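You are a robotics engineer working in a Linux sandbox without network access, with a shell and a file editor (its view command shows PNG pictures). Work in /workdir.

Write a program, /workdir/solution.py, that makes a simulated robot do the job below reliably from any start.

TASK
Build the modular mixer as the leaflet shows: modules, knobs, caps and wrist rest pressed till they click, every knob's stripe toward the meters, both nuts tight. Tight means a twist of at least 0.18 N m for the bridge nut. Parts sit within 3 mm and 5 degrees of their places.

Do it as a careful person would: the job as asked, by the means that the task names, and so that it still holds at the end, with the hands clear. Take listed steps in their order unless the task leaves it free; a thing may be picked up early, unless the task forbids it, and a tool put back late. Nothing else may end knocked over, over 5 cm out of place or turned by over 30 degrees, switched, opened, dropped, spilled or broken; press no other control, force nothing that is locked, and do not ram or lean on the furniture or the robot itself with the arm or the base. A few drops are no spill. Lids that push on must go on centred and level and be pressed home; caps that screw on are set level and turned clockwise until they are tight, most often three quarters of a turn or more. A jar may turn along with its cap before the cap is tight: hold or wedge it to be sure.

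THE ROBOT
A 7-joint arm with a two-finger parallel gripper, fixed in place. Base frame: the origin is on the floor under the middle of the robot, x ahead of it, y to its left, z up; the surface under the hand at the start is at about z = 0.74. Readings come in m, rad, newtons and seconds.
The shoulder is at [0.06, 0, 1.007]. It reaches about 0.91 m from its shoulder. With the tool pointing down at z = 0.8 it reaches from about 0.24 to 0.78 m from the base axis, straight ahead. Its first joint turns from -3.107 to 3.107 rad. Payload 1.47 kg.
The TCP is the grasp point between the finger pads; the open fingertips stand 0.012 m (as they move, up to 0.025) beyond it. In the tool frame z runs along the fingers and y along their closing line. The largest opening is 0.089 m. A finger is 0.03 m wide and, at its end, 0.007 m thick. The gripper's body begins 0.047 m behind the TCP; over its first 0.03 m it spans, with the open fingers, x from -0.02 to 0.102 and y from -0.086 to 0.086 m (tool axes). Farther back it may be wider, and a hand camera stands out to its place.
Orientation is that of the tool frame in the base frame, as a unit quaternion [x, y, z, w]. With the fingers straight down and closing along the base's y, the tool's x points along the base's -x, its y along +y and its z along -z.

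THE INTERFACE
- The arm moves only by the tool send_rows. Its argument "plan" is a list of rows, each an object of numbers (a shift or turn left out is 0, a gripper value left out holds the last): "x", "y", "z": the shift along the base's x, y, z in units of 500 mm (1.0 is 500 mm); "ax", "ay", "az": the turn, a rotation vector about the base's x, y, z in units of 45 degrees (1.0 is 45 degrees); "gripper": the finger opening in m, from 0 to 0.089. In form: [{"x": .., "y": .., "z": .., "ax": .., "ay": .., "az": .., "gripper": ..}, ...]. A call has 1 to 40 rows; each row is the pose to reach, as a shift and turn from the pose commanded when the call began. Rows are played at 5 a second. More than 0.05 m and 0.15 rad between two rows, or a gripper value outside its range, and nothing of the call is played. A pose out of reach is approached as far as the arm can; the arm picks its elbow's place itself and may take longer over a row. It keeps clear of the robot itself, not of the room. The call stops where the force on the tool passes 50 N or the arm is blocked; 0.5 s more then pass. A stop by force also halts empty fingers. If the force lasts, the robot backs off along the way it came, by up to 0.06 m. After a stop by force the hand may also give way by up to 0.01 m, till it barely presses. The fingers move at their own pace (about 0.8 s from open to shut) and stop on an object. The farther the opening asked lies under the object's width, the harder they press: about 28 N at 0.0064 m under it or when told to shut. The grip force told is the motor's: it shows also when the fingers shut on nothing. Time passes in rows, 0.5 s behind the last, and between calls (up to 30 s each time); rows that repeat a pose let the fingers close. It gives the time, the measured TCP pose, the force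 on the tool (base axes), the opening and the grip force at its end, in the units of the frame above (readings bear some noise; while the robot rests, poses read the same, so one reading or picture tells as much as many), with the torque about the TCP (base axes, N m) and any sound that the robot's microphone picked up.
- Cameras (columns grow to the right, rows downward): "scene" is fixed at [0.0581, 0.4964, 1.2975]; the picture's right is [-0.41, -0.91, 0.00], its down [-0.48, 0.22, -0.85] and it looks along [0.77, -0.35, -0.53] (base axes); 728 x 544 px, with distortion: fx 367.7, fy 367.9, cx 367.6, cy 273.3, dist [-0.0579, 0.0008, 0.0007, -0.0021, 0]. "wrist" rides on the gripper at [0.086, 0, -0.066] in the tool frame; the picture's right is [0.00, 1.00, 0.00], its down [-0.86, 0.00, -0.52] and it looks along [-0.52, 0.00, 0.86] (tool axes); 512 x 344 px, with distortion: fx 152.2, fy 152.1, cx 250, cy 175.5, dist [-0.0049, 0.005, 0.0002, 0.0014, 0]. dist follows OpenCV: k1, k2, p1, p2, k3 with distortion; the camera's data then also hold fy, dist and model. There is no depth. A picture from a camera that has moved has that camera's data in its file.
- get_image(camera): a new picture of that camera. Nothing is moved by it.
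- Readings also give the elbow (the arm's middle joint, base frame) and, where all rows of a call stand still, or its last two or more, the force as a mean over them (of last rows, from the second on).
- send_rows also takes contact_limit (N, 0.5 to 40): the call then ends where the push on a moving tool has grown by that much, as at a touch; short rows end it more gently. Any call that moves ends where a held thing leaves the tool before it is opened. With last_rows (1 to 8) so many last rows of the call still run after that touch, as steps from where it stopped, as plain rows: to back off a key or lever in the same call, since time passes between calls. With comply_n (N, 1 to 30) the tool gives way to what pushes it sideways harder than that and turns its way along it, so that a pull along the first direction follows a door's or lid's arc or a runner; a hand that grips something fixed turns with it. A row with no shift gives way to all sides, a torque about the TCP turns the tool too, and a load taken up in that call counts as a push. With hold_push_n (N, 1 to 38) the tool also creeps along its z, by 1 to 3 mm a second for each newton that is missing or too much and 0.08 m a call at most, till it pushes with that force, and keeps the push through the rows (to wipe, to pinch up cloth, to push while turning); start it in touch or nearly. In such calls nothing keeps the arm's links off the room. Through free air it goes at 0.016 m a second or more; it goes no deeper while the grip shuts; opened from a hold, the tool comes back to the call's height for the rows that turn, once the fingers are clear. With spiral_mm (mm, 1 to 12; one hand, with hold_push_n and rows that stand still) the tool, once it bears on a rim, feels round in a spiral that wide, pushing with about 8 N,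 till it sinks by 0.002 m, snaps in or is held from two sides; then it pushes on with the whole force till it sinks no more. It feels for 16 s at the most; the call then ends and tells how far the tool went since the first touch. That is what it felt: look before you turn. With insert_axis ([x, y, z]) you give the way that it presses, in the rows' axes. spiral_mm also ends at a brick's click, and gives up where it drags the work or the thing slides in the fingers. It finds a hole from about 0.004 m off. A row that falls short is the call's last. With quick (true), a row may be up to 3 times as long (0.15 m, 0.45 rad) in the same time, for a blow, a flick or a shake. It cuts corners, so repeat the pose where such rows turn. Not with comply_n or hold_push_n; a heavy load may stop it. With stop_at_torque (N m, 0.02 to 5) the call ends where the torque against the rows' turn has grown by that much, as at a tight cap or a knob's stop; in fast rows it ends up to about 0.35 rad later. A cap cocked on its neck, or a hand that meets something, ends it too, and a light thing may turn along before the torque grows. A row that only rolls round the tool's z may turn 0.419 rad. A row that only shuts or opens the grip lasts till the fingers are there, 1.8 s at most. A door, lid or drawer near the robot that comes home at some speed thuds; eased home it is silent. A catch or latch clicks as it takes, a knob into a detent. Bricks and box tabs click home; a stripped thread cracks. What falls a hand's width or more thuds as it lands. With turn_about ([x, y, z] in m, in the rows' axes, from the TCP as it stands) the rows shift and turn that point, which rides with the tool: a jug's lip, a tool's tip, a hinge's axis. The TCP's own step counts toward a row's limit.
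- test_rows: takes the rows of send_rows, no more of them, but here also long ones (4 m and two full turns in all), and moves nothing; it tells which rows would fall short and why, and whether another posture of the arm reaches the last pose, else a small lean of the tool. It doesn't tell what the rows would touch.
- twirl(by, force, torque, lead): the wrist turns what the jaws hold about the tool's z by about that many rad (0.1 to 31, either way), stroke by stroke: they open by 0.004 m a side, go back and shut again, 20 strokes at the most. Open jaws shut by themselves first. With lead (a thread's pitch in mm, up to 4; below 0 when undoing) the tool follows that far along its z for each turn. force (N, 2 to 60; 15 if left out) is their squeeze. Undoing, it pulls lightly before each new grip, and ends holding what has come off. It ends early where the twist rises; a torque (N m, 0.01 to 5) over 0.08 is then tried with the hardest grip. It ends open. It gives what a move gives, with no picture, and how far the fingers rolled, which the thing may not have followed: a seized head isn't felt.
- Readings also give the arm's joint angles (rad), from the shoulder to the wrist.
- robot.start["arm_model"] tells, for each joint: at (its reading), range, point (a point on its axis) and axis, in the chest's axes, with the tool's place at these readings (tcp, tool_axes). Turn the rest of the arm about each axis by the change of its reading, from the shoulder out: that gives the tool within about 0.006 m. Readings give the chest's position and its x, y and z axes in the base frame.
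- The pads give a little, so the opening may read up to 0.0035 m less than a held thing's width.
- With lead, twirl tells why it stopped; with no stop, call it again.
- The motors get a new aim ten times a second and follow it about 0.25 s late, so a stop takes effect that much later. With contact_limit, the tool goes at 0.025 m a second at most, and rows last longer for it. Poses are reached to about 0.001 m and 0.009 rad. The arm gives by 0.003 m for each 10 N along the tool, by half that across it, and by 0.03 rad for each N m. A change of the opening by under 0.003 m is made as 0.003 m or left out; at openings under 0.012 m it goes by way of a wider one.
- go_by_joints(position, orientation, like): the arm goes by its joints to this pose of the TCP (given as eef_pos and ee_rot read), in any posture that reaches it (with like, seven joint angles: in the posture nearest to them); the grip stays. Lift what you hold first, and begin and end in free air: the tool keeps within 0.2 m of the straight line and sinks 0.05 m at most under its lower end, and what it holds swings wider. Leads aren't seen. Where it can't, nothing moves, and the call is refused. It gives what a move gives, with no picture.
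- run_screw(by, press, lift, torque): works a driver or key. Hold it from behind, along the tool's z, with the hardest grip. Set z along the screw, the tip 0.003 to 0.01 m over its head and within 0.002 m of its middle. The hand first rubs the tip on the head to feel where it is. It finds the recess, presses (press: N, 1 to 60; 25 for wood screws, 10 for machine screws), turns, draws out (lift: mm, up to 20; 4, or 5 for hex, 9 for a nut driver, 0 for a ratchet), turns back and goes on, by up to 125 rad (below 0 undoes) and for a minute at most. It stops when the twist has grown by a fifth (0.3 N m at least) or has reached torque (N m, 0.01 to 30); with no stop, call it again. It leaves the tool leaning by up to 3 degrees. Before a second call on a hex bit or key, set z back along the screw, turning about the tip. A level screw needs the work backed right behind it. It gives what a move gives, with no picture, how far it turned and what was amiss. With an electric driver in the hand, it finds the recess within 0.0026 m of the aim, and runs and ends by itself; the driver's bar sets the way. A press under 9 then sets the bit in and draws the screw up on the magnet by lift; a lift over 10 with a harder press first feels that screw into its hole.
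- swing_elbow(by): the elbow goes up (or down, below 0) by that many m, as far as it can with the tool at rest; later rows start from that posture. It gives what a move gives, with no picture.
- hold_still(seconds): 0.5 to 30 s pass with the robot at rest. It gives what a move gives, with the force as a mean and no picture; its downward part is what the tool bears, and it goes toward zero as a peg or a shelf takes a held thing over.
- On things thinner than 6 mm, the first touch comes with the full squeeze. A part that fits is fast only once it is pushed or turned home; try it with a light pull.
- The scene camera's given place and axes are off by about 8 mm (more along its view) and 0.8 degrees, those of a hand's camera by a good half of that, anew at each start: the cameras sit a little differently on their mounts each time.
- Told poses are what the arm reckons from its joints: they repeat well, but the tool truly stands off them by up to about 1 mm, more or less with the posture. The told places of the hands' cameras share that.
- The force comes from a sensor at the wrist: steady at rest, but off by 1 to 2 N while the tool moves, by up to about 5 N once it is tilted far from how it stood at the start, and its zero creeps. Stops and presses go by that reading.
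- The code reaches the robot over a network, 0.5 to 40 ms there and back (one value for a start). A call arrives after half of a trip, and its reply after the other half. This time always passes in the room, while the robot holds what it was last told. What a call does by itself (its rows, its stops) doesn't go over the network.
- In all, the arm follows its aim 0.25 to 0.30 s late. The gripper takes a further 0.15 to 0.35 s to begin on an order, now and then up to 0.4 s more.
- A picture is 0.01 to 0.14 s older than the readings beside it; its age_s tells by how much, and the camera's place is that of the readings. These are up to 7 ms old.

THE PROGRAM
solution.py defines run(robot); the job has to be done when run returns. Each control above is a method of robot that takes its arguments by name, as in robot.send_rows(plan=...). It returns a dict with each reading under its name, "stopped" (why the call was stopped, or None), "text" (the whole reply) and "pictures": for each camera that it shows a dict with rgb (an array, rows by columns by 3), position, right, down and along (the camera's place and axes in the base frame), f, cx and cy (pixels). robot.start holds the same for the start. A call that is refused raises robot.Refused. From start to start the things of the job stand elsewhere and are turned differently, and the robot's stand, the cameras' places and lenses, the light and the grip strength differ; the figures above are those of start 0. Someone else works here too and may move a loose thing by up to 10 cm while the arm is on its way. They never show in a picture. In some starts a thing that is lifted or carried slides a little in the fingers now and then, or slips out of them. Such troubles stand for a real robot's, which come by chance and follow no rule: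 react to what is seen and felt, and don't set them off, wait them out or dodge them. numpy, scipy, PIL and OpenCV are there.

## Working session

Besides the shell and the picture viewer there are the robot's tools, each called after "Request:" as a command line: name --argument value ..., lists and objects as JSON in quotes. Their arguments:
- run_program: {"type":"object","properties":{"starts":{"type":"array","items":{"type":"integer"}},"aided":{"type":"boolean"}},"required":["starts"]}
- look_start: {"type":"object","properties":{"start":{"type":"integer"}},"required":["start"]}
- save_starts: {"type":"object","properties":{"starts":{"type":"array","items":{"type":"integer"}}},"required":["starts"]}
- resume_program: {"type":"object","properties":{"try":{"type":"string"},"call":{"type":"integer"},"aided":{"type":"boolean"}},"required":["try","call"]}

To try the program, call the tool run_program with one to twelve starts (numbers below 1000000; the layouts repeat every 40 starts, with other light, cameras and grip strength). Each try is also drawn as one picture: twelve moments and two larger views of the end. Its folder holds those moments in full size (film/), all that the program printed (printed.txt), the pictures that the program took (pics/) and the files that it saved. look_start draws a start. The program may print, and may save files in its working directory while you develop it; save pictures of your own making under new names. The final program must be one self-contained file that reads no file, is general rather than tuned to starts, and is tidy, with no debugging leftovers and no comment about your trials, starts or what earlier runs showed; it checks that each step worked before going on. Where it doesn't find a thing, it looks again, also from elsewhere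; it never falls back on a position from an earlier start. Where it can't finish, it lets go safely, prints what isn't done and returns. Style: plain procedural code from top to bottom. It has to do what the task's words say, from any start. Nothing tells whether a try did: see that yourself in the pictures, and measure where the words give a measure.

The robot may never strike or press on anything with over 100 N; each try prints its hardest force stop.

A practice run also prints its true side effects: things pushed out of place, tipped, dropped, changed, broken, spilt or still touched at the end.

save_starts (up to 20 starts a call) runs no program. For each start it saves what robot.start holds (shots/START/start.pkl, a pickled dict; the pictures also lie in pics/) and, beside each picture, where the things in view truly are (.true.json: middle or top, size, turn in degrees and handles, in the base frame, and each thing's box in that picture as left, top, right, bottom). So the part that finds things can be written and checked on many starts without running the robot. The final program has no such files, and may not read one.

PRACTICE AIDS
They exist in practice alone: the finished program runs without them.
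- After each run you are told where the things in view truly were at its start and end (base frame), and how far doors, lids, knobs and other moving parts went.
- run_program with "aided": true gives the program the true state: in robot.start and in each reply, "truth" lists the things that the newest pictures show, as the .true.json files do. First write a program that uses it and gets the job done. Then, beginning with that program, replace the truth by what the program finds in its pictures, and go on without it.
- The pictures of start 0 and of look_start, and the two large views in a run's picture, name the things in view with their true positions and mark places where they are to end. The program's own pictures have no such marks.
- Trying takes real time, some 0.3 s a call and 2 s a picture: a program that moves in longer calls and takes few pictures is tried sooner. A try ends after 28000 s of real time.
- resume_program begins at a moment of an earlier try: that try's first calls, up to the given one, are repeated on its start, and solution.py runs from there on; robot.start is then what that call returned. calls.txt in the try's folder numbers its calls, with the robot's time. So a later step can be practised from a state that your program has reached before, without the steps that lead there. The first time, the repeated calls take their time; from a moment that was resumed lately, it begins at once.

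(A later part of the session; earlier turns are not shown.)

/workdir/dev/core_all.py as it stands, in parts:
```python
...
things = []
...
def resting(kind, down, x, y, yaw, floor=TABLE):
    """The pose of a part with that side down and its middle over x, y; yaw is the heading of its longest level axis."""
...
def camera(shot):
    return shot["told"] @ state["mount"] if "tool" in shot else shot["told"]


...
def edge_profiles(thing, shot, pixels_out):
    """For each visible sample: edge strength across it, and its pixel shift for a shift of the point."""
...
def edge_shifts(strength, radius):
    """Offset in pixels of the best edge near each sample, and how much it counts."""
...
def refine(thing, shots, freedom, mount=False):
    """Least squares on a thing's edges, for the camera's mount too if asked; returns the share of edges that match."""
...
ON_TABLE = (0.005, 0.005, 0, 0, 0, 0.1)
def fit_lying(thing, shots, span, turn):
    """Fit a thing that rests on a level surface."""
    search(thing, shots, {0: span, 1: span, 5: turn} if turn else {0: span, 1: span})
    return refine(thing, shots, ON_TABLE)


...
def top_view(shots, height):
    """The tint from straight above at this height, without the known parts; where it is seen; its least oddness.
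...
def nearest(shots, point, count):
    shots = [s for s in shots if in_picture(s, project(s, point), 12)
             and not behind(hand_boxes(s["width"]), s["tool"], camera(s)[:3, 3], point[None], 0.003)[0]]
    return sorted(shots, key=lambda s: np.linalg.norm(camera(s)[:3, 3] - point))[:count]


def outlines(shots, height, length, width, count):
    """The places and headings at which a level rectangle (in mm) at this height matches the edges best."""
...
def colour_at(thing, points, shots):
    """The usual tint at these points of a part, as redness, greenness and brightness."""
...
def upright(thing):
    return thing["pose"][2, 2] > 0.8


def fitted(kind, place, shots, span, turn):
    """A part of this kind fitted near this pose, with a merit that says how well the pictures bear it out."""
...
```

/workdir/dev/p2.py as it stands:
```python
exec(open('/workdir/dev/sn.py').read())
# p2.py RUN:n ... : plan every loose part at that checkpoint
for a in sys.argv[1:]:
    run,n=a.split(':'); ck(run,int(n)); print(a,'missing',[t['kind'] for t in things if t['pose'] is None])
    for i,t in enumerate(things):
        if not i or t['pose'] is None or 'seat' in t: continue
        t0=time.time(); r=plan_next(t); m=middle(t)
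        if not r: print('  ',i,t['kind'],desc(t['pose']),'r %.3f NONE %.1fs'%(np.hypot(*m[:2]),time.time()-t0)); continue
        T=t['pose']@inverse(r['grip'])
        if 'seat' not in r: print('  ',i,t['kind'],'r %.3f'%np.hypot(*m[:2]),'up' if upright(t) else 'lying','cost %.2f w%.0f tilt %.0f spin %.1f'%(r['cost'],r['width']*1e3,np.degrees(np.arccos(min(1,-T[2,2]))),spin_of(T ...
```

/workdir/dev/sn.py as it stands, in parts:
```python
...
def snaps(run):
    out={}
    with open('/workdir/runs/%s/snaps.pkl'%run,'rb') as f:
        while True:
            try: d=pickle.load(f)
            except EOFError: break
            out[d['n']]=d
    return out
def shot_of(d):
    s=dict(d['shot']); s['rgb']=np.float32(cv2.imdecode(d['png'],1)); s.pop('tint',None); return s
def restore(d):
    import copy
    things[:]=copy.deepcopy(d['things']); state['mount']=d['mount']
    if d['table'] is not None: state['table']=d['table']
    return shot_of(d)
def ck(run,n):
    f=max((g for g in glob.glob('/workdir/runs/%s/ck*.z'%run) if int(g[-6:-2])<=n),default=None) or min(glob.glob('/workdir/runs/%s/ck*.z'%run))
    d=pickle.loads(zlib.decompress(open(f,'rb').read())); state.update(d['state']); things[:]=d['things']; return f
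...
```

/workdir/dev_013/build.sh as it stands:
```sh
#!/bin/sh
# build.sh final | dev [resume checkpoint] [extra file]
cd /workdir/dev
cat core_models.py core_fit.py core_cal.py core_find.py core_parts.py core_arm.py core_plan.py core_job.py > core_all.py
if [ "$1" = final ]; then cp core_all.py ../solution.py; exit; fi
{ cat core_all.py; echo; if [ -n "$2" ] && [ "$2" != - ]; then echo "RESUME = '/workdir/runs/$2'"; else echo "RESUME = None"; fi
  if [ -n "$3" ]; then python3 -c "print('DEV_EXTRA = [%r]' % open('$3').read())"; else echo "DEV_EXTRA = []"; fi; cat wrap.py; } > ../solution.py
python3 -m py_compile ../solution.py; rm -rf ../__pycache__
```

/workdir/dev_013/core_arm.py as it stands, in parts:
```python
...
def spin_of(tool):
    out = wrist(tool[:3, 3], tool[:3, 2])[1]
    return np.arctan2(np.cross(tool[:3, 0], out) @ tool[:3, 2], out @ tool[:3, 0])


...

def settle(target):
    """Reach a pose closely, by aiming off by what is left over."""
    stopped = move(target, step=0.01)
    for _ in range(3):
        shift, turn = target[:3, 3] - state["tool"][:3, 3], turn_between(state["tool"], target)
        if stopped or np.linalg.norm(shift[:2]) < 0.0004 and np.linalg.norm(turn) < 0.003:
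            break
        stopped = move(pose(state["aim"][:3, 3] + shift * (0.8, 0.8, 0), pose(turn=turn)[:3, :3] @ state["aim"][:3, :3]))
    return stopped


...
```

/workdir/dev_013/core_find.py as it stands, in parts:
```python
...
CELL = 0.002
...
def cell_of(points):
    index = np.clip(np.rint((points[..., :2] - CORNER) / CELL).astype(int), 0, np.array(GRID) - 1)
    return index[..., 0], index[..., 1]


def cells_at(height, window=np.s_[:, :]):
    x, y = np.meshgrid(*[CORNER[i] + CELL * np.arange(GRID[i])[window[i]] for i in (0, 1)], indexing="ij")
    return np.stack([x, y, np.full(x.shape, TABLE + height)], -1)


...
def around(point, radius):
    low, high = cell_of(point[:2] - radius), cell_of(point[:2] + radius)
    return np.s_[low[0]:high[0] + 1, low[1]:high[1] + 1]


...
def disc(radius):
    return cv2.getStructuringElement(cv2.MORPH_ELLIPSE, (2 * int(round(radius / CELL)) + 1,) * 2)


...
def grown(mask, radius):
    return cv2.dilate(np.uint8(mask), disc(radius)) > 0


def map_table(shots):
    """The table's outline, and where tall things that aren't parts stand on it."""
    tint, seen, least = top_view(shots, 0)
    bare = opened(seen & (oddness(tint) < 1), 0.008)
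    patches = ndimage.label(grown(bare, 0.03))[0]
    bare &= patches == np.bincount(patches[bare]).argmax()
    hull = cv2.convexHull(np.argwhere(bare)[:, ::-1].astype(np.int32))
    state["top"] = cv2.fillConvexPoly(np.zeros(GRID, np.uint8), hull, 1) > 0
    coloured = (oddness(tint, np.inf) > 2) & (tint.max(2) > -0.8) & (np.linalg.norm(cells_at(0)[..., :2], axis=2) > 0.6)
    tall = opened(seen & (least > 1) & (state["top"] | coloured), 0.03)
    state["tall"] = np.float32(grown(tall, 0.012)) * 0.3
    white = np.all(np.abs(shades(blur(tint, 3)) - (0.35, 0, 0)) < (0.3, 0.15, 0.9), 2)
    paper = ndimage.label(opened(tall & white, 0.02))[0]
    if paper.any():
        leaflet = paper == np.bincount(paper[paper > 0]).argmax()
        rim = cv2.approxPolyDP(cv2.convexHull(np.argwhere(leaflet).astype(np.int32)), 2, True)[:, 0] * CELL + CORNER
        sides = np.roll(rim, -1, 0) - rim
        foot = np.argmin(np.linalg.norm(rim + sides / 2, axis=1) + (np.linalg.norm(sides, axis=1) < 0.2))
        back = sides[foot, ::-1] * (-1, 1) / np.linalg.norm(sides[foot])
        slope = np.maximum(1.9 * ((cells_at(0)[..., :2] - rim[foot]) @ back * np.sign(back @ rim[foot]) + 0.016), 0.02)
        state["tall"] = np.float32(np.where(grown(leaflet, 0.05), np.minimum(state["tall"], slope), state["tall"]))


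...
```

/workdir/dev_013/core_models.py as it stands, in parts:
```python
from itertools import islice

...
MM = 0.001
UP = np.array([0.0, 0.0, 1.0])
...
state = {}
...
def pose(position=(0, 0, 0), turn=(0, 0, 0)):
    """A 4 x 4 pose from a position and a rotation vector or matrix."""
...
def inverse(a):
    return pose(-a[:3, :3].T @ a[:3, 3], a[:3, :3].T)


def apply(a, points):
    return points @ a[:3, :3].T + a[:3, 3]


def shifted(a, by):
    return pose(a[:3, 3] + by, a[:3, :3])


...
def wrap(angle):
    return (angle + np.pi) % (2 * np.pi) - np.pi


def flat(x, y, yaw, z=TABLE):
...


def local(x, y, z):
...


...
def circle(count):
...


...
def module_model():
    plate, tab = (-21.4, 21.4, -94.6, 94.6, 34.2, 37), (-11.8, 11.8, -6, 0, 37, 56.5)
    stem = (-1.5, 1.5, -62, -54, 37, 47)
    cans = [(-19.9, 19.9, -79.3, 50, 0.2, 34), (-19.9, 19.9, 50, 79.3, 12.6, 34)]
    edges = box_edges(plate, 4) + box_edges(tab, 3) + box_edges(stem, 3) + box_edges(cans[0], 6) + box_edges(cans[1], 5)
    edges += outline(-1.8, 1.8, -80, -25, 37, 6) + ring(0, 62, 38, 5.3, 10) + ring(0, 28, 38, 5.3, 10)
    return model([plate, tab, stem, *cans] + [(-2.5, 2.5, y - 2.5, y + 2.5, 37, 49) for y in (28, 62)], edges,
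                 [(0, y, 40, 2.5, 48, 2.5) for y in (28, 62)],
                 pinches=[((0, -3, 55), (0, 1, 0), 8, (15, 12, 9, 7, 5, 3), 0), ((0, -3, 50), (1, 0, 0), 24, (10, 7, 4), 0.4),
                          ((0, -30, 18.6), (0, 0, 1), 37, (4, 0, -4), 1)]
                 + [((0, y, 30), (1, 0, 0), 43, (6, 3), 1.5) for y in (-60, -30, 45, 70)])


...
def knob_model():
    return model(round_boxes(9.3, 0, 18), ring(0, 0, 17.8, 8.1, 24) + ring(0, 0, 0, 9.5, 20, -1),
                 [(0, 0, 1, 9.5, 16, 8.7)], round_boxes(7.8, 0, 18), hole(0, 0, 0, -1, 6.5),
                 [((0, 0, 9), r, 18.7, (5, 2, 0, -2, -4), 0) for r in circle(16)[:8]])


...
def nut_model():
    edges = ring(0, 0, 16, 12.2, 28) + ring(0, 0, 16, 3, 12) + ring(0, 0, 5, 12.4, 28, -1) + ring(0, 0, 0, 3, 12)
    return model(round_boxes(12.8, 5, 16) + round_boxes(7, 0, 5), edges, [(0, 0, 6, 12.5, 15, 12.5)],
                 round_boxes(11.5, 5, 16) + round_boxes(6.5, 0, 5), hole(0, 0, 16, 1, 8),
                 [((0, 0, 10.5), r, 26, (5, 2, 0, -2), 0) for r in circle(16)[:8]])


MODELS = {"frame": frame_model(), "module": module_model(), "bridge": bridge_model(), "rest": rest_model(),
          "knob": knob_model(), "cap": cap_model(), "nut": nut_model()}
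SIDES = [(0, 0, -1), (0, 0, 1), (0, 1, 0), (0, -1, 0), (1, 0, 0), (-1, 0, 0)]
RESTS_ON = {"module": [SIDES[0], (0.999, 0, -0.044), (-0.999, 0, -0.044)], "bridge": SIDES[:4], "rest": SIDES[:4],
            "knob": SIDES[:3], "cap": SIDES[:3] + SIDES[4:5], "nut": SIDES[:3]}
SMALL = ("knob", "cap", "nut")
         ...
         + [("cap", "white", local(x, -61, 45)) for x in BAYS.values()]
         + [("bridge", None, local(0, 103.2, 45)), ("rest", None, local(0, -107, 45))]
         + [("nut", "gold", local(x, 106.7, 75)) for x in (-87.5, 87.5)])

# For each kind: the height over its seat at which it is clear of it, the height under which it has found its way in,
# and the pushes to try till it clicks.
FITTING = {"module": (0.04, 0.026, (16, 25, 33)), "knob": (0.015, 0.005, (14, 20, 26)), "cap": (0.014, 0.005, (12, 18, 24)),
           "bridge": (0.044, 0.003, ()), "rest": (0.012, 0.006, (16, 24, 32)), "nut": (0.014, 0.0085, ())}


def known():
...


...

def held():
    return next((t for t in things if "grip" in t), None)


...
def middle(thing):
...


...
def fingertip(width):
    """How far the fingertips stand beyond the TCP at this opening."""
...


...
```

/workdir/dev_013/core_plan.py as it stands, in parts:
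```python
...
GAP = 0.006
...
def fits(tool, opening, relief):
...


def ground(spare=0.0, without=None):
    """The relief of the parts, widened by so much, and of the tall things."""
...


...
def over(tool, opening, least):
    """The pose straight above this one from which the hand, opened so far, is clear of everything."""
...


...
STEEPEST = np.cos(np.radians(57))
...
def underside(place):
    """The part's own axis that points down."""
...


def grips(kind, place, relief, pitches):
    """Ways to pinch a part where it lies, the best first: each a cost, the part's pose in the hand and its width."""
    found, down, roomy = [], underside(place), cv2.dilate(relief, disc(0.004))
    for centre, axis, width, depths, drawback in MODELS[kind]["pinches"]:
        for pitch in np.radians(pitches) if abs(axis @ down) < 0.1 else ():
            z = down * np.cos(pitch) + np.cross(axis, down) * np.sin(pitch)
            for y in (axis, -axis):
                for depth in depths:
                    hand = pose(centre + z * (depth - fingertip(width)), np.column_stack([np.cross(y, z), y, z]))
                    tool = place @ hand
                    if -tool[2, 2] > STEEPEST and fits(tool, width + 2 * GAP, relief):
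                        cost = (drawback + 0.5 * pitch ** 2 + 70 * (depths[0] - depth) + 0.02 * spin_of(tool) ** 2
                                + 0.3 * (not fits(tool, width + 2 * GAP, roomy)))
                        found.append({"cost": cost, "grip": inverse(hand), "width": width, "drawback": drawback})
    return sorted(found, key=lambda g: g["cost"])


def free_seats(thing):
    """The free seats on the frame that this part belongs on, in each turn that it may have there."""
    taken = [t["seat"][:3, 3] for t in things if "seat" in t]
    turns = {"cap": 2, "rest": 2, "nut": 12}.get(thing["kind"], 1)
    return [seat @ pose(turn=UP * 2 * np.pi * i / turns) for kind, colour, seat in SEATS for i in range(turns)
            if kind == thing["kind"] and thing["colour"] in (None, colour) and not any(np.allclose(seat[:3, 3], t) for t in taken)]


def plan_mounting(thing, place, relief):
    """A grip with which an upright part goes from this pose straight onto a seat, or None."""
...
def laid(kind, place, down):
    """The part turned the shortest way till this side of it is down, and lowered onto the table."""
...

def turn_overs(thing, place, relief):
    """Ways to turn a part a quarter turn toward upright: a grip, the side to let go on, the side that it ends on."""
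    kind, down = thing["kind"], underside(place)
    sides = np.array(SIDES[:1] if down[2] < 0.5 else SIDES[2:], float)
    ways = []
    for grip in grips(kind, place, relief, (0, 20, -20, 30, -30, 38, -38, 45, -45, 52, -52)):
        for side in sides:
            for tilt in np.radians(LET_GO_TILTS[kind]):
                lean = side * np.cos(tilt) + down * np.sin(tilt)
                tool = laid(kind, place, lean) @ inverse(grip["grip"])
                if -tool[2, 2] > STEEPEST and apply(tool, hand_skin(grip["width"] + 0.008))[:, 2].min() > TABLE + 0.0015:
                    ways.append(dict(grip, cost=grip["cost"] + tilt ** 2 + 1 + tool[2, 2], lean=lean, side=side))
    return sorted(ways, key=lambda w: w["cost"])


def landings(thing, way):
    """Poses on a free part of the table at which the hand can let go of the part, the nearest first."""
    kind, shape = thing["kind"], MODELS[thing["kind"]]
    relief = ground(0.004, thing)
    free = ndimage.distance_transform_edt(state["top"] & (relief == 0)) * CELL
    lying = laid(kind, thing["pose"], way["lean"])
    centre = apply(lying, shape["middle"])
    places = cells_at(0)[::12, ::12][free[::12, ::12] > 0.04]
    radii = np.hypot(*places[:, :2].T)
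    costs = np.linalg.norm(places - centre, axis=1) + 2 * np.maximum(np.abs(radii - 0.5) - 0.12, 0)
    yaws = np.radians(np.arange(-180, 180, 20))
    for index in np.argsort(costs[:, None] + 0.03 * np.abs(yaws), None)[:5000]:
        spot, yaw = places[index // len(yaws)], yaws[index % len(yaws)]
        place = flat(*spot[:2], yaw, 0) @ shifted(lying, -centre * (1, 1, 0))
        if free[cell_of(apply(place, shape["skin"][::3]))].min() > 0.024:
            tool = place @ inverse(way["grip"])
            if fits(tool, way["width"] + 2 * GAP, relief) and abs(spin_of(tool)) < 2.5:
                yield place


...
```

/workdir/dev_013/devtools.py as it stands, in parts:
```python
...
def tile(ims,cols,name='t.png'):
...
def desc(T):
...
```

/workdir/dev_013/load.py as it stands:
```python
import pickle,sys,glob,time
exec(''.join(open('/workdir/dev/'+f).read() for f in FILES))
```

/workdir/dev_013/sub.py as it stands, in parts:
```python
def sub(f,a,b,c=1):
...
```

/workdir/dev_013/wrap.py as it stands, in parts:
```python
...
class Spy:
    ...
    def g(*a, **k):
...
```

```bash
cd /workdir && cat > /tmp/ed1.py <<'EOF'
exec(open('/workdir/dev/sub.py').read())
sub('core_models.py','from itertools import islice','from itertools import islice, product')
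sub('core_models.py','''                          ((0, -30, 18.6), (0, 0, 1), 37, (4, 0, -4), 1)]
''','''                          ((0, -30, 18.6), (0, 0, 1), 37, (4, 0, -4), 1)]
                 + [((0, y, 18.6), (0, 0, 1), 37, (4, 0, -4, -9), 1.5) for y in (-30, -62, 12, 40)]
''')
sub('core_models.py','''[((0, 0, 9), r, 18.7, (5, 2, 0, -2, -4), 0) for r in circle(16)[:8]])''','''[((0, 0, 9), r, 18.7, (5, 2, 0, -2, -4), 0) for r in circle(16)[:8]] + [((0, 0, 9), UP, 18, (5, 2, -1), 0.5)])''')
sub('core_models.py','''[((0, 0, 10.5), r, 26, (5, 2, 0, -2), 0) for r in circle(16)[:8]])''','''[((0, 0, 10.5), r, 26, (5, 2, 0, -2), 0) for r in circle(16)[:8]] + [((0, 0, 8), UP, 16, (6, 3, 0), 0.5)])''')
sub('core_models.py','local(0, 103.2, 45)','local(0, 102.3, 45)')
sub('core_models.py','local(x, 106.7, 75)','local(x, 106.3, 75)')
sub('core_models.py','''# For each kind: the height over its seat at which it is clear of it, the height under which it has found its way in,
# and the pushes to try till it clicks.
FITTING = {"module": (0.04, 0.026, (16, 25, 33)), "knob": (0.015, 0.005, (14, 20, 26)), "cap": (0.014, 0.005, (12, 18, 24)),
           "bridge": (0.044, 0.003, ()), "rest": (0.012, 0.006, (16, 24, 32)), "nut": (0.014, 0.0085, ())}''',
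'''# For each kind: the height over its seat at which it is clear of it, the height under which it has found its way in,
# the pushes to try with it in the fingers, and those to try with the fingertips on top of it, till it clicks.
FITTING = {"module": (0.04, 0.026, (16, 25, 33), (30, 38)), "knob": (0.015, 0.005, (14, 20), (22, 30)),
           "cap": (0.014, 0.005, (12, 18), (20, 28)), "bridge": (0.044, 0.028, (), (10,)),
           "rest": (0.012, 0.005, (), (26, 33, 38)), "nut": (0.014, 0.0085, (), (4,))}''')
sub('core_find.py','''np.sign(back @ rim[foot]) + 0.016), 0.02)
        state["tall"] = np.float32(np.where(grown(leaflet, 0.05),''','''np.sign(back @ rim[foot]) + 0.008), 0)
        state["tall"] = np.float32(np.where(grown(leaflet, 0.08),''')
sub('core_arm.py','''def settle(target):
    """Reach a pose closely, by aiming off by what is left over."""''','''def settle(target, within):
    """Reach a pose closely, by aiming off by what is left over."""''')
sub('core_arm.py','np.linalg.norm(shift[:2]) < 0.0004 and np.linalg.norm(turn) < 0.003','np.linalg.norm(shift[:2]) < within and np.linalg.norm(turn) < 8 * within')
s=open('/workdir/dev/core_plan.py').read()
a=s.index('def grips('); b=s.index('def free_seats(')
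s=s[:a]+'''def grips(kind, place, relief, pitches, shifts=(0,), rolls=(0,)):
    """Ways to pinch a part where it lies, the best first. The hand may be pitched about its closing line, shifted along
    the fingers' width or rolled off the part's faces. "reach" is the hand's pose at the part, "grip" the part's in the hand."""
    found, down, roomy = [], underside(place), cv2.dilate(relief, disc(0.004))
    level = [pinch for pinch in MODELS[kind]["pinches"] if abs(pinch[1] @ down) < 0.1]
    for pinch, way, pitch, shift, roll in product(level, (1, -1), np.radians(pitches), shifts, np.radians(rolls)):
        centre, axis, width, depths, drawback = pinch
        y, z = way * axis, down * np.cos(pitch) + np.cross(axis, down) * np.sin(pitch)
        square, opening = pose(centre, np.column_stack([np.cross(y, z), y, z])), width + 2 * GAP + 0.04 * abs(roll)
        for depth in depths:
            back = pose((shift * MM, 0, depth - fingertip(width)))
            reach = square @ pose(turn=(roll, 0, 0)) @ back
            tool = place @ reach
            if -tool[2, 2] > STEEPEST and fits(tool, opening, relief):
                cost = (drawback + 0.5 * pitch ** 2 + 70 * (depths[0] - depth) + 0.02 * spin_of(tool) ** 2 + 0.04 * abs(shift)
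                        + 2 * abs(roll) + 0.3 * (not fits(tool, opening, roomy)))
                found.append({"cost": cost, "reach": reach, "grip": inverse(square @ back), "width": width,
                              "opening": opening, "drawback": drawback})
    return sorted(found, key=lambda g: g["cost"])


'''+s[b:]
a=s.index('def landings('); 
s=s[:a]+'''def landings(thing, way, avoid=None):
    """Poses on a free part of the table at which the hand can let go of the part, the nearest first."""
    kind, shape = thing["kind"], MODELS[thing["kind"]]
    relief = ground(0.004, thing)
    free = state["top"] & (relief == 0)
    if avoid is not None:
        free[around(avoid, 0.07)] = False
    free = ndimage.distance_transform_edt(free) * CELL
    lying = laid(kind, thing["pose"], way["lean"])
    centre = apply(lying, shape["middle"])
    places = cells_at(0)[::12, ::12][free[::12, ::12] > 0.04]
    radii = np.hypot(*places[:, :2].T)
    costs = np.linalg.norm(places - centre, axis=1) + 2 * np.maximum(np.abs(radii - 0.5) - 0.12, 0)
    yaws, given = np.radians(np.arange(-180, 180, 20)), []
    for index in np.argsort(costs[:, None] + 0.03 * np.abs(yaws), None)[:8000]:
        spot, yaw = places[index // len(yaws)], yaws[index % len(yaws)]
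        if all(np.linalg.norm(spot - p) > 0.05 or abs(wrap(yaw - q)) > 0.8 for p, q in given):
            place = flat(*spot[:2], yaw, 0) @ shifted(lying, -centre * (1, 1, 0))
            tool = place @ inverse(way["grip"])
            if (free[cell_of(apply(place, shape["skin"][::3]))].min() > 0.024 and abs(spin_of(tool)) < 2.5
                    and fits(tool, way["width"] + 2 * GAP, relief)):
                given.append((spot, yaw))
                yield place


def moves(thing, relief):
    """Ways to take a part and lay it down again on the same side; awkward grips are tried only if there is no other."""
    kind, place = thing["kind"], thing["pose"]
    side = np.array(max(RESTS_ON[kind] + SIDES, key=lambda d: np.dot(d, -place[2, :3]) + 0.01 * (d in RESTS_ON[kind])), float)
    found = grips(kind, place, relief, range(-48, 49, 12))
    if not found and kind in SMALL:
        found = grips(kind, place, relief, range(-54, 55, 6), shifts=(0, 5, -5, 9, -9))
    elif not found:
        found = grips(kind, place, relief, range(-48, 49, 12), rolls=(10, -10, 18, -18, 26, -26))
    return [dict(grip, lean=side, side=side) for grip in found]


def plan_next(thing):
    """What to do with a part: mount it, else turn it over, else move it to where one of these can be done."""
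    kind, place, relief = thing["kind"], thing["pose"], ground()
    plan = plan_mounting(thing, place, relief)
    if plan:
        return plan
    for find_ways in [moves] if upright(thing) else [turn_overs, moves]:
        for way in find_ways(thing, relief)[:16:2]:
            for landing in list(islice(landings(thing, way), 8)):
                thing["pose"] = laid(kind, landing, way["side"])
                good = plan_mounting(thing, thing["pose"], ground()) if upright(thing) else turn_overs(thing, ground())
                thing["pose"], plan = place, plan or dict(way, landing=landing)
                if good:
                    return dict(way, landing=landing)
        if plan:
            return plan
    return None


def plan_clearing(thing):
    """A loose neighbour that keeps the hand from this part and a plan to move it away, or None twice."""
    for other in sorted(loose(), key=lambda t: np.linalg.norm(middle(t) - middle(thing)))[1:6]:
        if moves(thing, ground(without=other)):
            for way in moves(other, ground())[:8]:
                for landing in landings(other, way, middle(thing)):
                    return other, dict(way, landing=landing)
    return None, None
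'''
s=s.replace('def turn_overs(thing, place, relief):','def turn_overs(thing, relief):').replace('''    kind, down = thing["kind"], underside(place)
    sides''','''    kind, place, down = thing["kind"], thing["pose"], underside(thing["pose"])
    sides''')
open('/workdir/dev/core_plan.py','w').write(s)
sub('core_models.py','''def held():''','''def loose():
    return [t for t in known() if t["kind"] != "frame" and "seat" not in t and "grip" not in t]


def held():''')
EOF
python3 /tmp/ed1.py; export OMP_NUM_THREADS=1; sh dev/build.sh dev; python3 dev/p2.py 014_start1:0 014_start94:0 014_start35:0 014_start71:0 014_start9:0 014_start2:0
```

```text
014_start1:0 missing []
   4 module r 0.764 lying cost 1.32 w37 tilt 3 spin -1.0 side [-1.  0. -0.] 1.9s
   7 knob r 0.657 up cost 1.04 w19 tilt 12 spin 2.1 side [ 0.  0. -1.] 0.9s
014_start94:0 missing []
   2 module r 0.737 lying cost 1.60 w8 tilt 42 spin -0.1 side [ 0.  0. -1.] 0.7s
   3 module r 0.631 lying cost 1.70 w8 tilt 42 spin -2.2 side [ 0.  0. -1.] 1.0s
   15 cap r 0.746 up cost 1.05 w24 tilt 42 spin 0.4 side [ 0.  0. -1.] 1.0s
   19 nut r 0.813 up cost 0.60 w26 tilt 24 spin -0.1 side [ 0.  0. -1.] 0.9s
014_start35:0 missing []
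   4 module r 0.792 lying cost 1.95 w37 tilt 3 spin -1.5 side [-1.  0. -0.] 2.0s
   16 cap r 0.799 up cost 0.62 w24 tilt 12 spin 2.8 side [ 0.  0. -1.] 0.7s
014_start71:0 missing []
   2 module r 0.567 lying cost 1.56 w8 tilt 42 spin -2.2 side [ 0.  0. -1.] 0.9s
   3 module r 0.748 lying cost 1.33 w37 tilt 12 spin -0.8 side [-1.  0. -0.] 1.9s
   4 module r 0.847 lying cost 1.78 w37 tilt 24 spin -1.4 side [-1.  0. -0.] 2.4s
   19 nut r 0.820 up cost 0.60 w26 tilt 24 spin 0.2 side [ 0.  0. -1.] 0.8s
   20 nut r 0.844 up cost 0.60 w26 tilt 24 spin 0.4 side [ 0.  0. -1.] 0.7s
014_start9:0 missing []
   2 module r 0.616 lying cost 1.77 w8 tilt 35 spin 1.2 side [ 0.  0. -1.] 1.0s
   3 module r 0.748 lying cost 1.31 w37 tilt 3 spin -0.6 side [-1.  0. -0.] 1.1s
   4 module r 0.719 lying cost 1.65 w8 tilt 42 spin 1.5 side [ 0.  0. -1.] 0.6s
014_start2:0 missing []
   1 module r 0.787 up cost 0.56 w8 tilt 12 spin 1.2 side [ 0.  0. -1.] 1.0s
   4 module r 0.849 lying cost 1.39 w37 tilt 24 spin -0.0 side [-1.  0. -0.] 0.7s
   12 knob r 0.776 up cost 0.53 w19 tilt 12 spin -0.2 side [ 0.  0. -1.] 0.6s
   20 nut r 0.821 up cost 0.32 w26 tilt 12 spin 0.2 side [ 0.  0. -1.] 0.6s
```

```bash
cd /workdir && cat > dev/f9.py <<'EOF'
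exec(open('/workdir/dev/sn.py').read())
run=sys.argv[1]; f=ck(run,0); n=int(f[-6:-2]); S=snaps(run); shots=[shot_of(S[k]) for k in sorted(S) if k<=n]
print(n,len(shots))
for t in things[1:]:
    if t['kind'] not in SMALL: t['pose']=None; t['tries']=0
patterns = (("module", (37, 189, 43), slice(0, 1), 10), ("module", (41, 158, 36), slice(1, 3), 12),("bridge", (31, 207, 35), slice(4), 4), ("rest", (15, 206, 29), slice(4), 4))
for kind,size,faces,count in patterns:
    for x,y,yaw in outlines(shots,*size,count):
        t=max((fitted(kind, resting(kind, down, x, y, yaw + end), shots, 0.013, 0.04) for down in RESTS_ON[kind][faces] for end in (0, np.pi)), key=merit)
        if t['merit']>0.36:
            sk=MODELS[kind]['skin']; print(kind,desc(t['pose']),'%.2f'%t['merit'],colour_at(t,sk[np.abs(sk[:,0])>0.07],nearest(shots,middle(t),3)) if kind!='module' else '')
print([(u['name'],u['centre'],u['tilt']) for u in S[max(k for k in S if k<=n)]['truth'] if 'module' in u['name']])
tint,seen,least=top_view(shots,0.02)
im=np.uint8(np.clip(np.exp(tint)*140*seen[...,None],0,255))[::-1,::-1,::-1][100:520,100:900]
tile([cv2.resize(im,None,fx=1.5,fy=1.5)],1)
EOF
export OMP_NUM_THREADS=1; python3 dev/f9.py 014_start63
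```

```text
50 24
module (474.3 209.9 739.8 | -88.7 0.0 0.0) 0.50 
module (433.6 280.5 739.8 | -95.5 0.0 0.0) 0.42 
module (372.4 156.2 759.9 | 95.5 -87.5 -0.0) 0.59 
module (517.2 464.6 759.9 | 134.5 -87.5 -0.0) 0.50 
bridge (530.1 -367.1 740.0 | -89.1 0.0 0.0) 0.83 [ 0.0743 -0.0103 -0.6214]
bridge (254.0 301.5 757.8 | 105.9 0.0 90.0) 0.46 [ 0.3794 -0.0724 -0.3293]
rest (268.9 308.4 740.0 | -74.0 -0.0 -0.0) 0.75 [ 0.387  -0.0961 -0.3883]
rest (548.5 -366.9 755.0 | 90.8 0.0 -90.0) 0.48 [ 0.1729 -0.0231 -0.7309]
rest (699.0 -590.2 740.0 | -93.8 0.0 0.0) 0.40 [ 0.4951 -0.2245 -0.5514]
[('microphone module', [0.433, 0.281, 0.768], 0), ('guitar module', [0.376, 0.13, 0.761], 87), ('line module', [0.537, 0.447, 0.761], 87), ('master module', [0.474, 0.211, 0.768], 0)]
```

View /workdir/v/t.png

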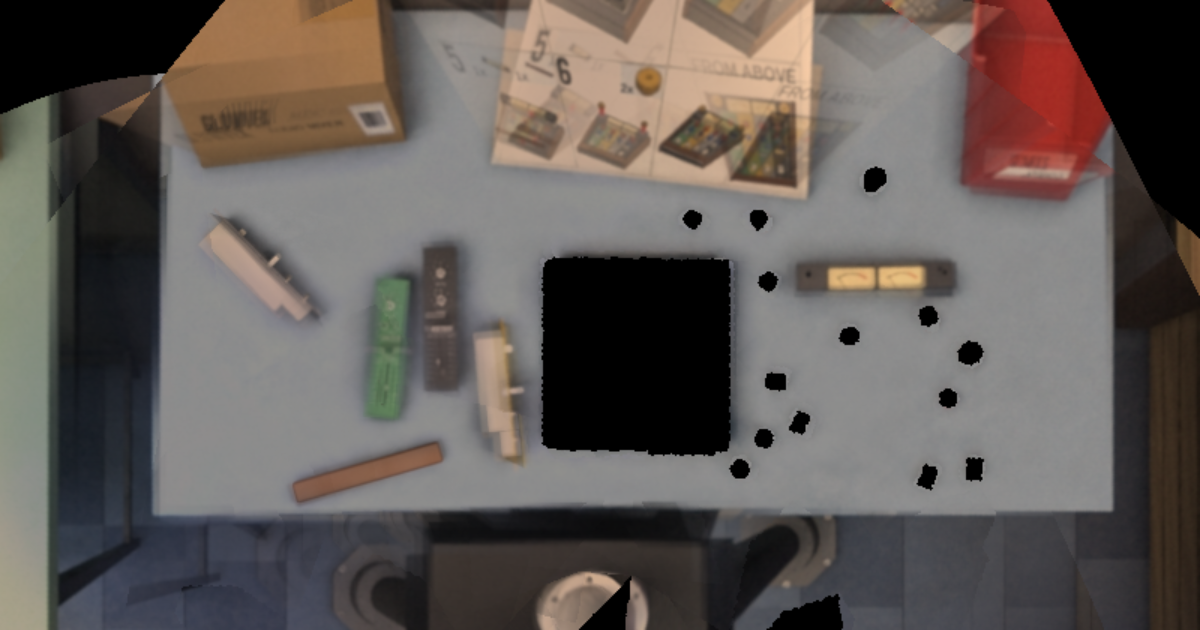

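```bash
cd /workdir && cat > dev/f10.py <<'EOF'
exec(open('/workdir/dev/sn.py').read())
def top_points(trial):
    shape=MODELS[trial['kind']]
    return shape['middle']-underside(trial['pose'])*shape['half']+np.outer([-0.098,-0.093,-0.08,-0.075,0.075,0.08,0.093,0.098],(1,0,0))
for run in sys.argv[1:]:
    f=ck(run,0); n=int(f[-6:-2]); S=snaps(run); shots=[shot_of(S[k]) for k in sorted(S) if k<=n]
    out=[run[4:],'frame %.2f'%refine(things[0],nearest(shots,middle(things[0]),3),ON_TABLE)]
    for t in things[1:]:
        if t['kind'] not in SMALL and t['pose'] is not None:
            p=t['pose']; t['pose']=None; r=fitted(t['kind'],p,shots,0.004,0.02); 
            out.append('%s %.2f'%(t['kind'][0],r['merit']))
            if t['kind']!='module': out.append(str(np.round(colour_at(r,top_points(r),nearest(shots,middle(r),3)),2)))
            t['pose']=p
    print(*out,np.round(np.exp(state['table'])-8))
EOF
export OMP_NUM_THREADS=1; python3 dev/f10.py $(cd runs; ls -d 013* 014*)
```

```text
start16 frame 0.90 m 0.74 m 0.70 m 0.68 m 0.68 b 0.98 [ 0.22 -0.03 -0.8 ] r 0.96 [ 0.64 -0.01 -0.4 ] [126. 152. 180.]
start6 frame 0.88 m 0.74 m 0.74 m 0.68 m 0.61 b 1.03 [ 0.2  -0.02 -0.8 ] r 0.96 [ 0.68 -0.05 -0.48] [119. 142. 178.]
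start0 frame 0.80 m 0.63 m 0.62 m 0.60 m 0.53 b 0.92 [ 0.2  -0.03 -0.84] r 0.93 [ 0.82 -0.03 -0.57] [123. 144. 168.]
start1 frame 0.87 m 0.82 m 0.77 m 0.69 m 0.68 b 0.93 [ 0.22 -0.02 -0.72] r 0.94 [ 0.63 -0.04 -0.42] [135. 172. 214.]
start19 frame 0.86 m 0.67 m 0.65 m 0.59 m 0.55 b 0.92 [ 0.22 -0.03 -0.77] r 0.83 [ 0.7  -0.05 -0.48] [131. 154. 189.]
start2 frame 0.85 m 0.75 m 0.73 m 0.64 m 0.57 b 0.94 [ 0.19 -0.03 -0.8 ] r 0.91 [ 0.68 -0.05 -0.49] [162. 185. 219.]
start3 frame 0.80 m 0.65 m 0.68 m 0.64 m 0.54 b 0.90 [ 0.24 -0.02 -0.73] r 0.74 [ 0.65 -0.02 -0.46] [141. 170. 196.]
start35 frame 0.83 m 0.71 m 0.69 m 0.71 m 0.59 b 0.94 [ 0.19 -0.03 -0.81] r 0.94 [ 0.73 -0.04 -0.52] [132. 160. 199.]
start4 frame 0.84 m 0.69 m 0.71 m 0.64 m 0.64 b 0.87 [ 0.21 -0.03 -0.79] r 0.83 [ 0.73 -0.03 -0.46] [110. 130. 158.]
start5 frame 0.84 m 0.77 m 0.71 m 0.66 m 0.59 b 0.97 [ 0.23 -0.02 -0.69] r 0.93 [ 0.7  -0.06 -0.52] [143. 180. 221.]
start63 frame 0.82 m 0.52 m 0.59 m 0.44 b 0.83 [ 0.19 -0.04 -0.78] [182. 219. 255.]
start71 frame 0.85 m 0.77 m 0.71 m 0.63 m 0.64 b 0.96 [ 0.21 -0.03 -0.79] r 0.81 [ 0.66 -0.04 -0.47] [122. 153. 191.]
start9 frame 0.78 m 0.58 m 0.62 m 0.46 m 0.52 b 0.85 [ 0.19 -0.03 -0.75] r 0.77 [ 0.83 -0.05 -0.59] [156. 186. 218.]
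start94 frame 0.87 m 0.80 m 0.69 m 0.71 m 0.65 b 0.98 [ 0.21 -0.03 -0.79] r 0.93 [ 0.66 -0.04 -0.43] [147. 176. 222.]
```

```bash
cd /workdir && cat > dev/f11.py <<'EOF'
exec(open('/workdir/dev/sn.py').read())
kind=sys.argv[1]; E=MODELS[kind]['edges']; G={}
for run in sys.argv[2:]:
    S=snaps(run); ks=sorted(S); cnt=0
    for k in ks:
        if k>700 or cnt>14: break
        s=restore(S[k])
        for t in known():
            if t['kind']!=kind or 'seat' in t or 'grip' in t or np.linalg.norm(middle(t)-camera(s)[:3,3])>0.26 or not nearest([s],middle(t),1): continue
            p=t['pose']; m=fit_lying(t,[s],0.003,0.02)
            if m<0.38: t['pose']=p; continue
            cnt+=1
            P,gain,st=edge_profiles(t,s,3); off,w=edge_shifts(st,0.6); Pl=apply(inverse(t['pose']),P); w=w*np.exp(-.5*(off/.7)**2)
            for p,ww in zip(Pl,w):
                dd=np.linalg.norm(E[:,:3]-p,axis=1); i=dd.argmin()
                if dd[i]>1e-6: key=('cone',)
                else:
                    d=E[i,3:6]; a=np.abs(d).argmax()
                    if abs(d[a])<0.9999 or abs(p[2]-0.038)<1e-6: key=('ring',)
                    else: key=tuple('*' if j==a else abs(round(p[j]*1e3,1)) if j==0 else round(p[j]*1e3,1) for j in range(3))
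                G.setdefault(key,[[],[]])[not upright(t)].append(ww)
for k in sorted(G,key=str): print(k,*['%5d %.2f'%(len(v),np.mean(v) if v else 0) for v in G[k]],sep='  ')
EOF
export OMP_NUM_THREADS=1; time python3 dev/f11.py module $(cd runs; ls -d 013* 014*)
```

```text
('*', np.float64(-0.0), np.float64(56.5))    540 0.63    131 0.46
('*', np.float64(-25.0), np.float64(37.0))    116 0.57     23 0.46
('*', np.float64(-6.0), np.float64(37.0))    360 0.42     70 0.50
('*', np.float64(-6.0), np.float64(56.5))    463 0.76    135 0.56
('*', np.float64(-79.3), np.float64(0.2))     55 0.28     84 0.53
('*', np.float64(-79.3), np.float64(34.0))      0 0.00     67 0.60
('*', np.float64(-80.0), np.float64(37.0))    110 0.64     39 0.39
('*', np.float64(-94.6), np.float64(34.2))    141 0.67    120 0.73
('*', np.float64(-94.6), np.float64(37.0))    938 0.78    370 0.88
('*', np.float64(0.0), np.float64(37.0))    279 0.53     70 0.62
('*', np.float64(50.0), np.float64(0.2))      5 0.09     91 0.41
('*', np.float64(50.0), np.float64(12.6))      2 0.32     27 0.61
('*', np.float64(50.0), np.float64(34.0))      0 0.00     42 0.65
('*', np.float64(79.3), np.float64(12.6))      7 0.18    164 0.43
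('*', np.float64(79.3), np.float64(34.0))      0 0.00     38 0.65
('*', np.float64(94.6), np.float64(34.2))     12 0.82    159 0.75
('*', np.float64(94.6), np.float64(37.0))   1007 0.84    338 0.82
('cone',)   5380 0.66   1313 0.63
('ring',)   2004 0.67    607 0.53
(np.float64(1.5), '*', np.float64(37.0))    226 0.73     85 0.72
(np.float64(1.5), '*', np.float64(47.0))    224 0.68     96 0.43
(np.float64(1.5), np.float64(-54.0), '*')    311 0.64    125 0.64
(np.float64(1.5), np.float64(-62.0), '*')    317 0.45    150 0.70
(np.float64(1.8), '*', np.float64(37.0))   1907 0.77    725 0.63
(np.float64(11.8), '*', np.float64(37.0))    111 0.46     47 0.38
(np.float64(11.8), '*', np.float64(56.5))    117 0.37     70 0.43
(np.float64(11.8), np.float64(-6.0), '*')    509 0.54    379 0.64
(np.float64(11.8), np.float64(0.0), '*')    485 0.54    380 0.68
(np.float64(19.9), '*', np.float64(0.2))   1947 0.37   1288 0.62
(np.float64(19.9), '*', np.float64(12.6))    459 0.57    272 0.64
(np.float64(19.9), '*', np.float64(34.0))      0 0.00    697 0.72
(np.float64(19.9), np.float64(-79.3), '*')    337 0.58    287 0.60
(np.float64(19.9), np.float64(50.0), '*')    341 0.45    310 0.59
(np.float64(19.9), np.float64(79.3), '*')    276 0.45    232 0.67
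(np.float64(21.4), '*', np.float64(34.2))   4460 0.79   1982 0.72
(np.float64(21.4), '*', np.float64(37.0))   5669 0.79   2748 0.73
real	0m11.971s
user	0m11.383s
sys	0m0.320s
```

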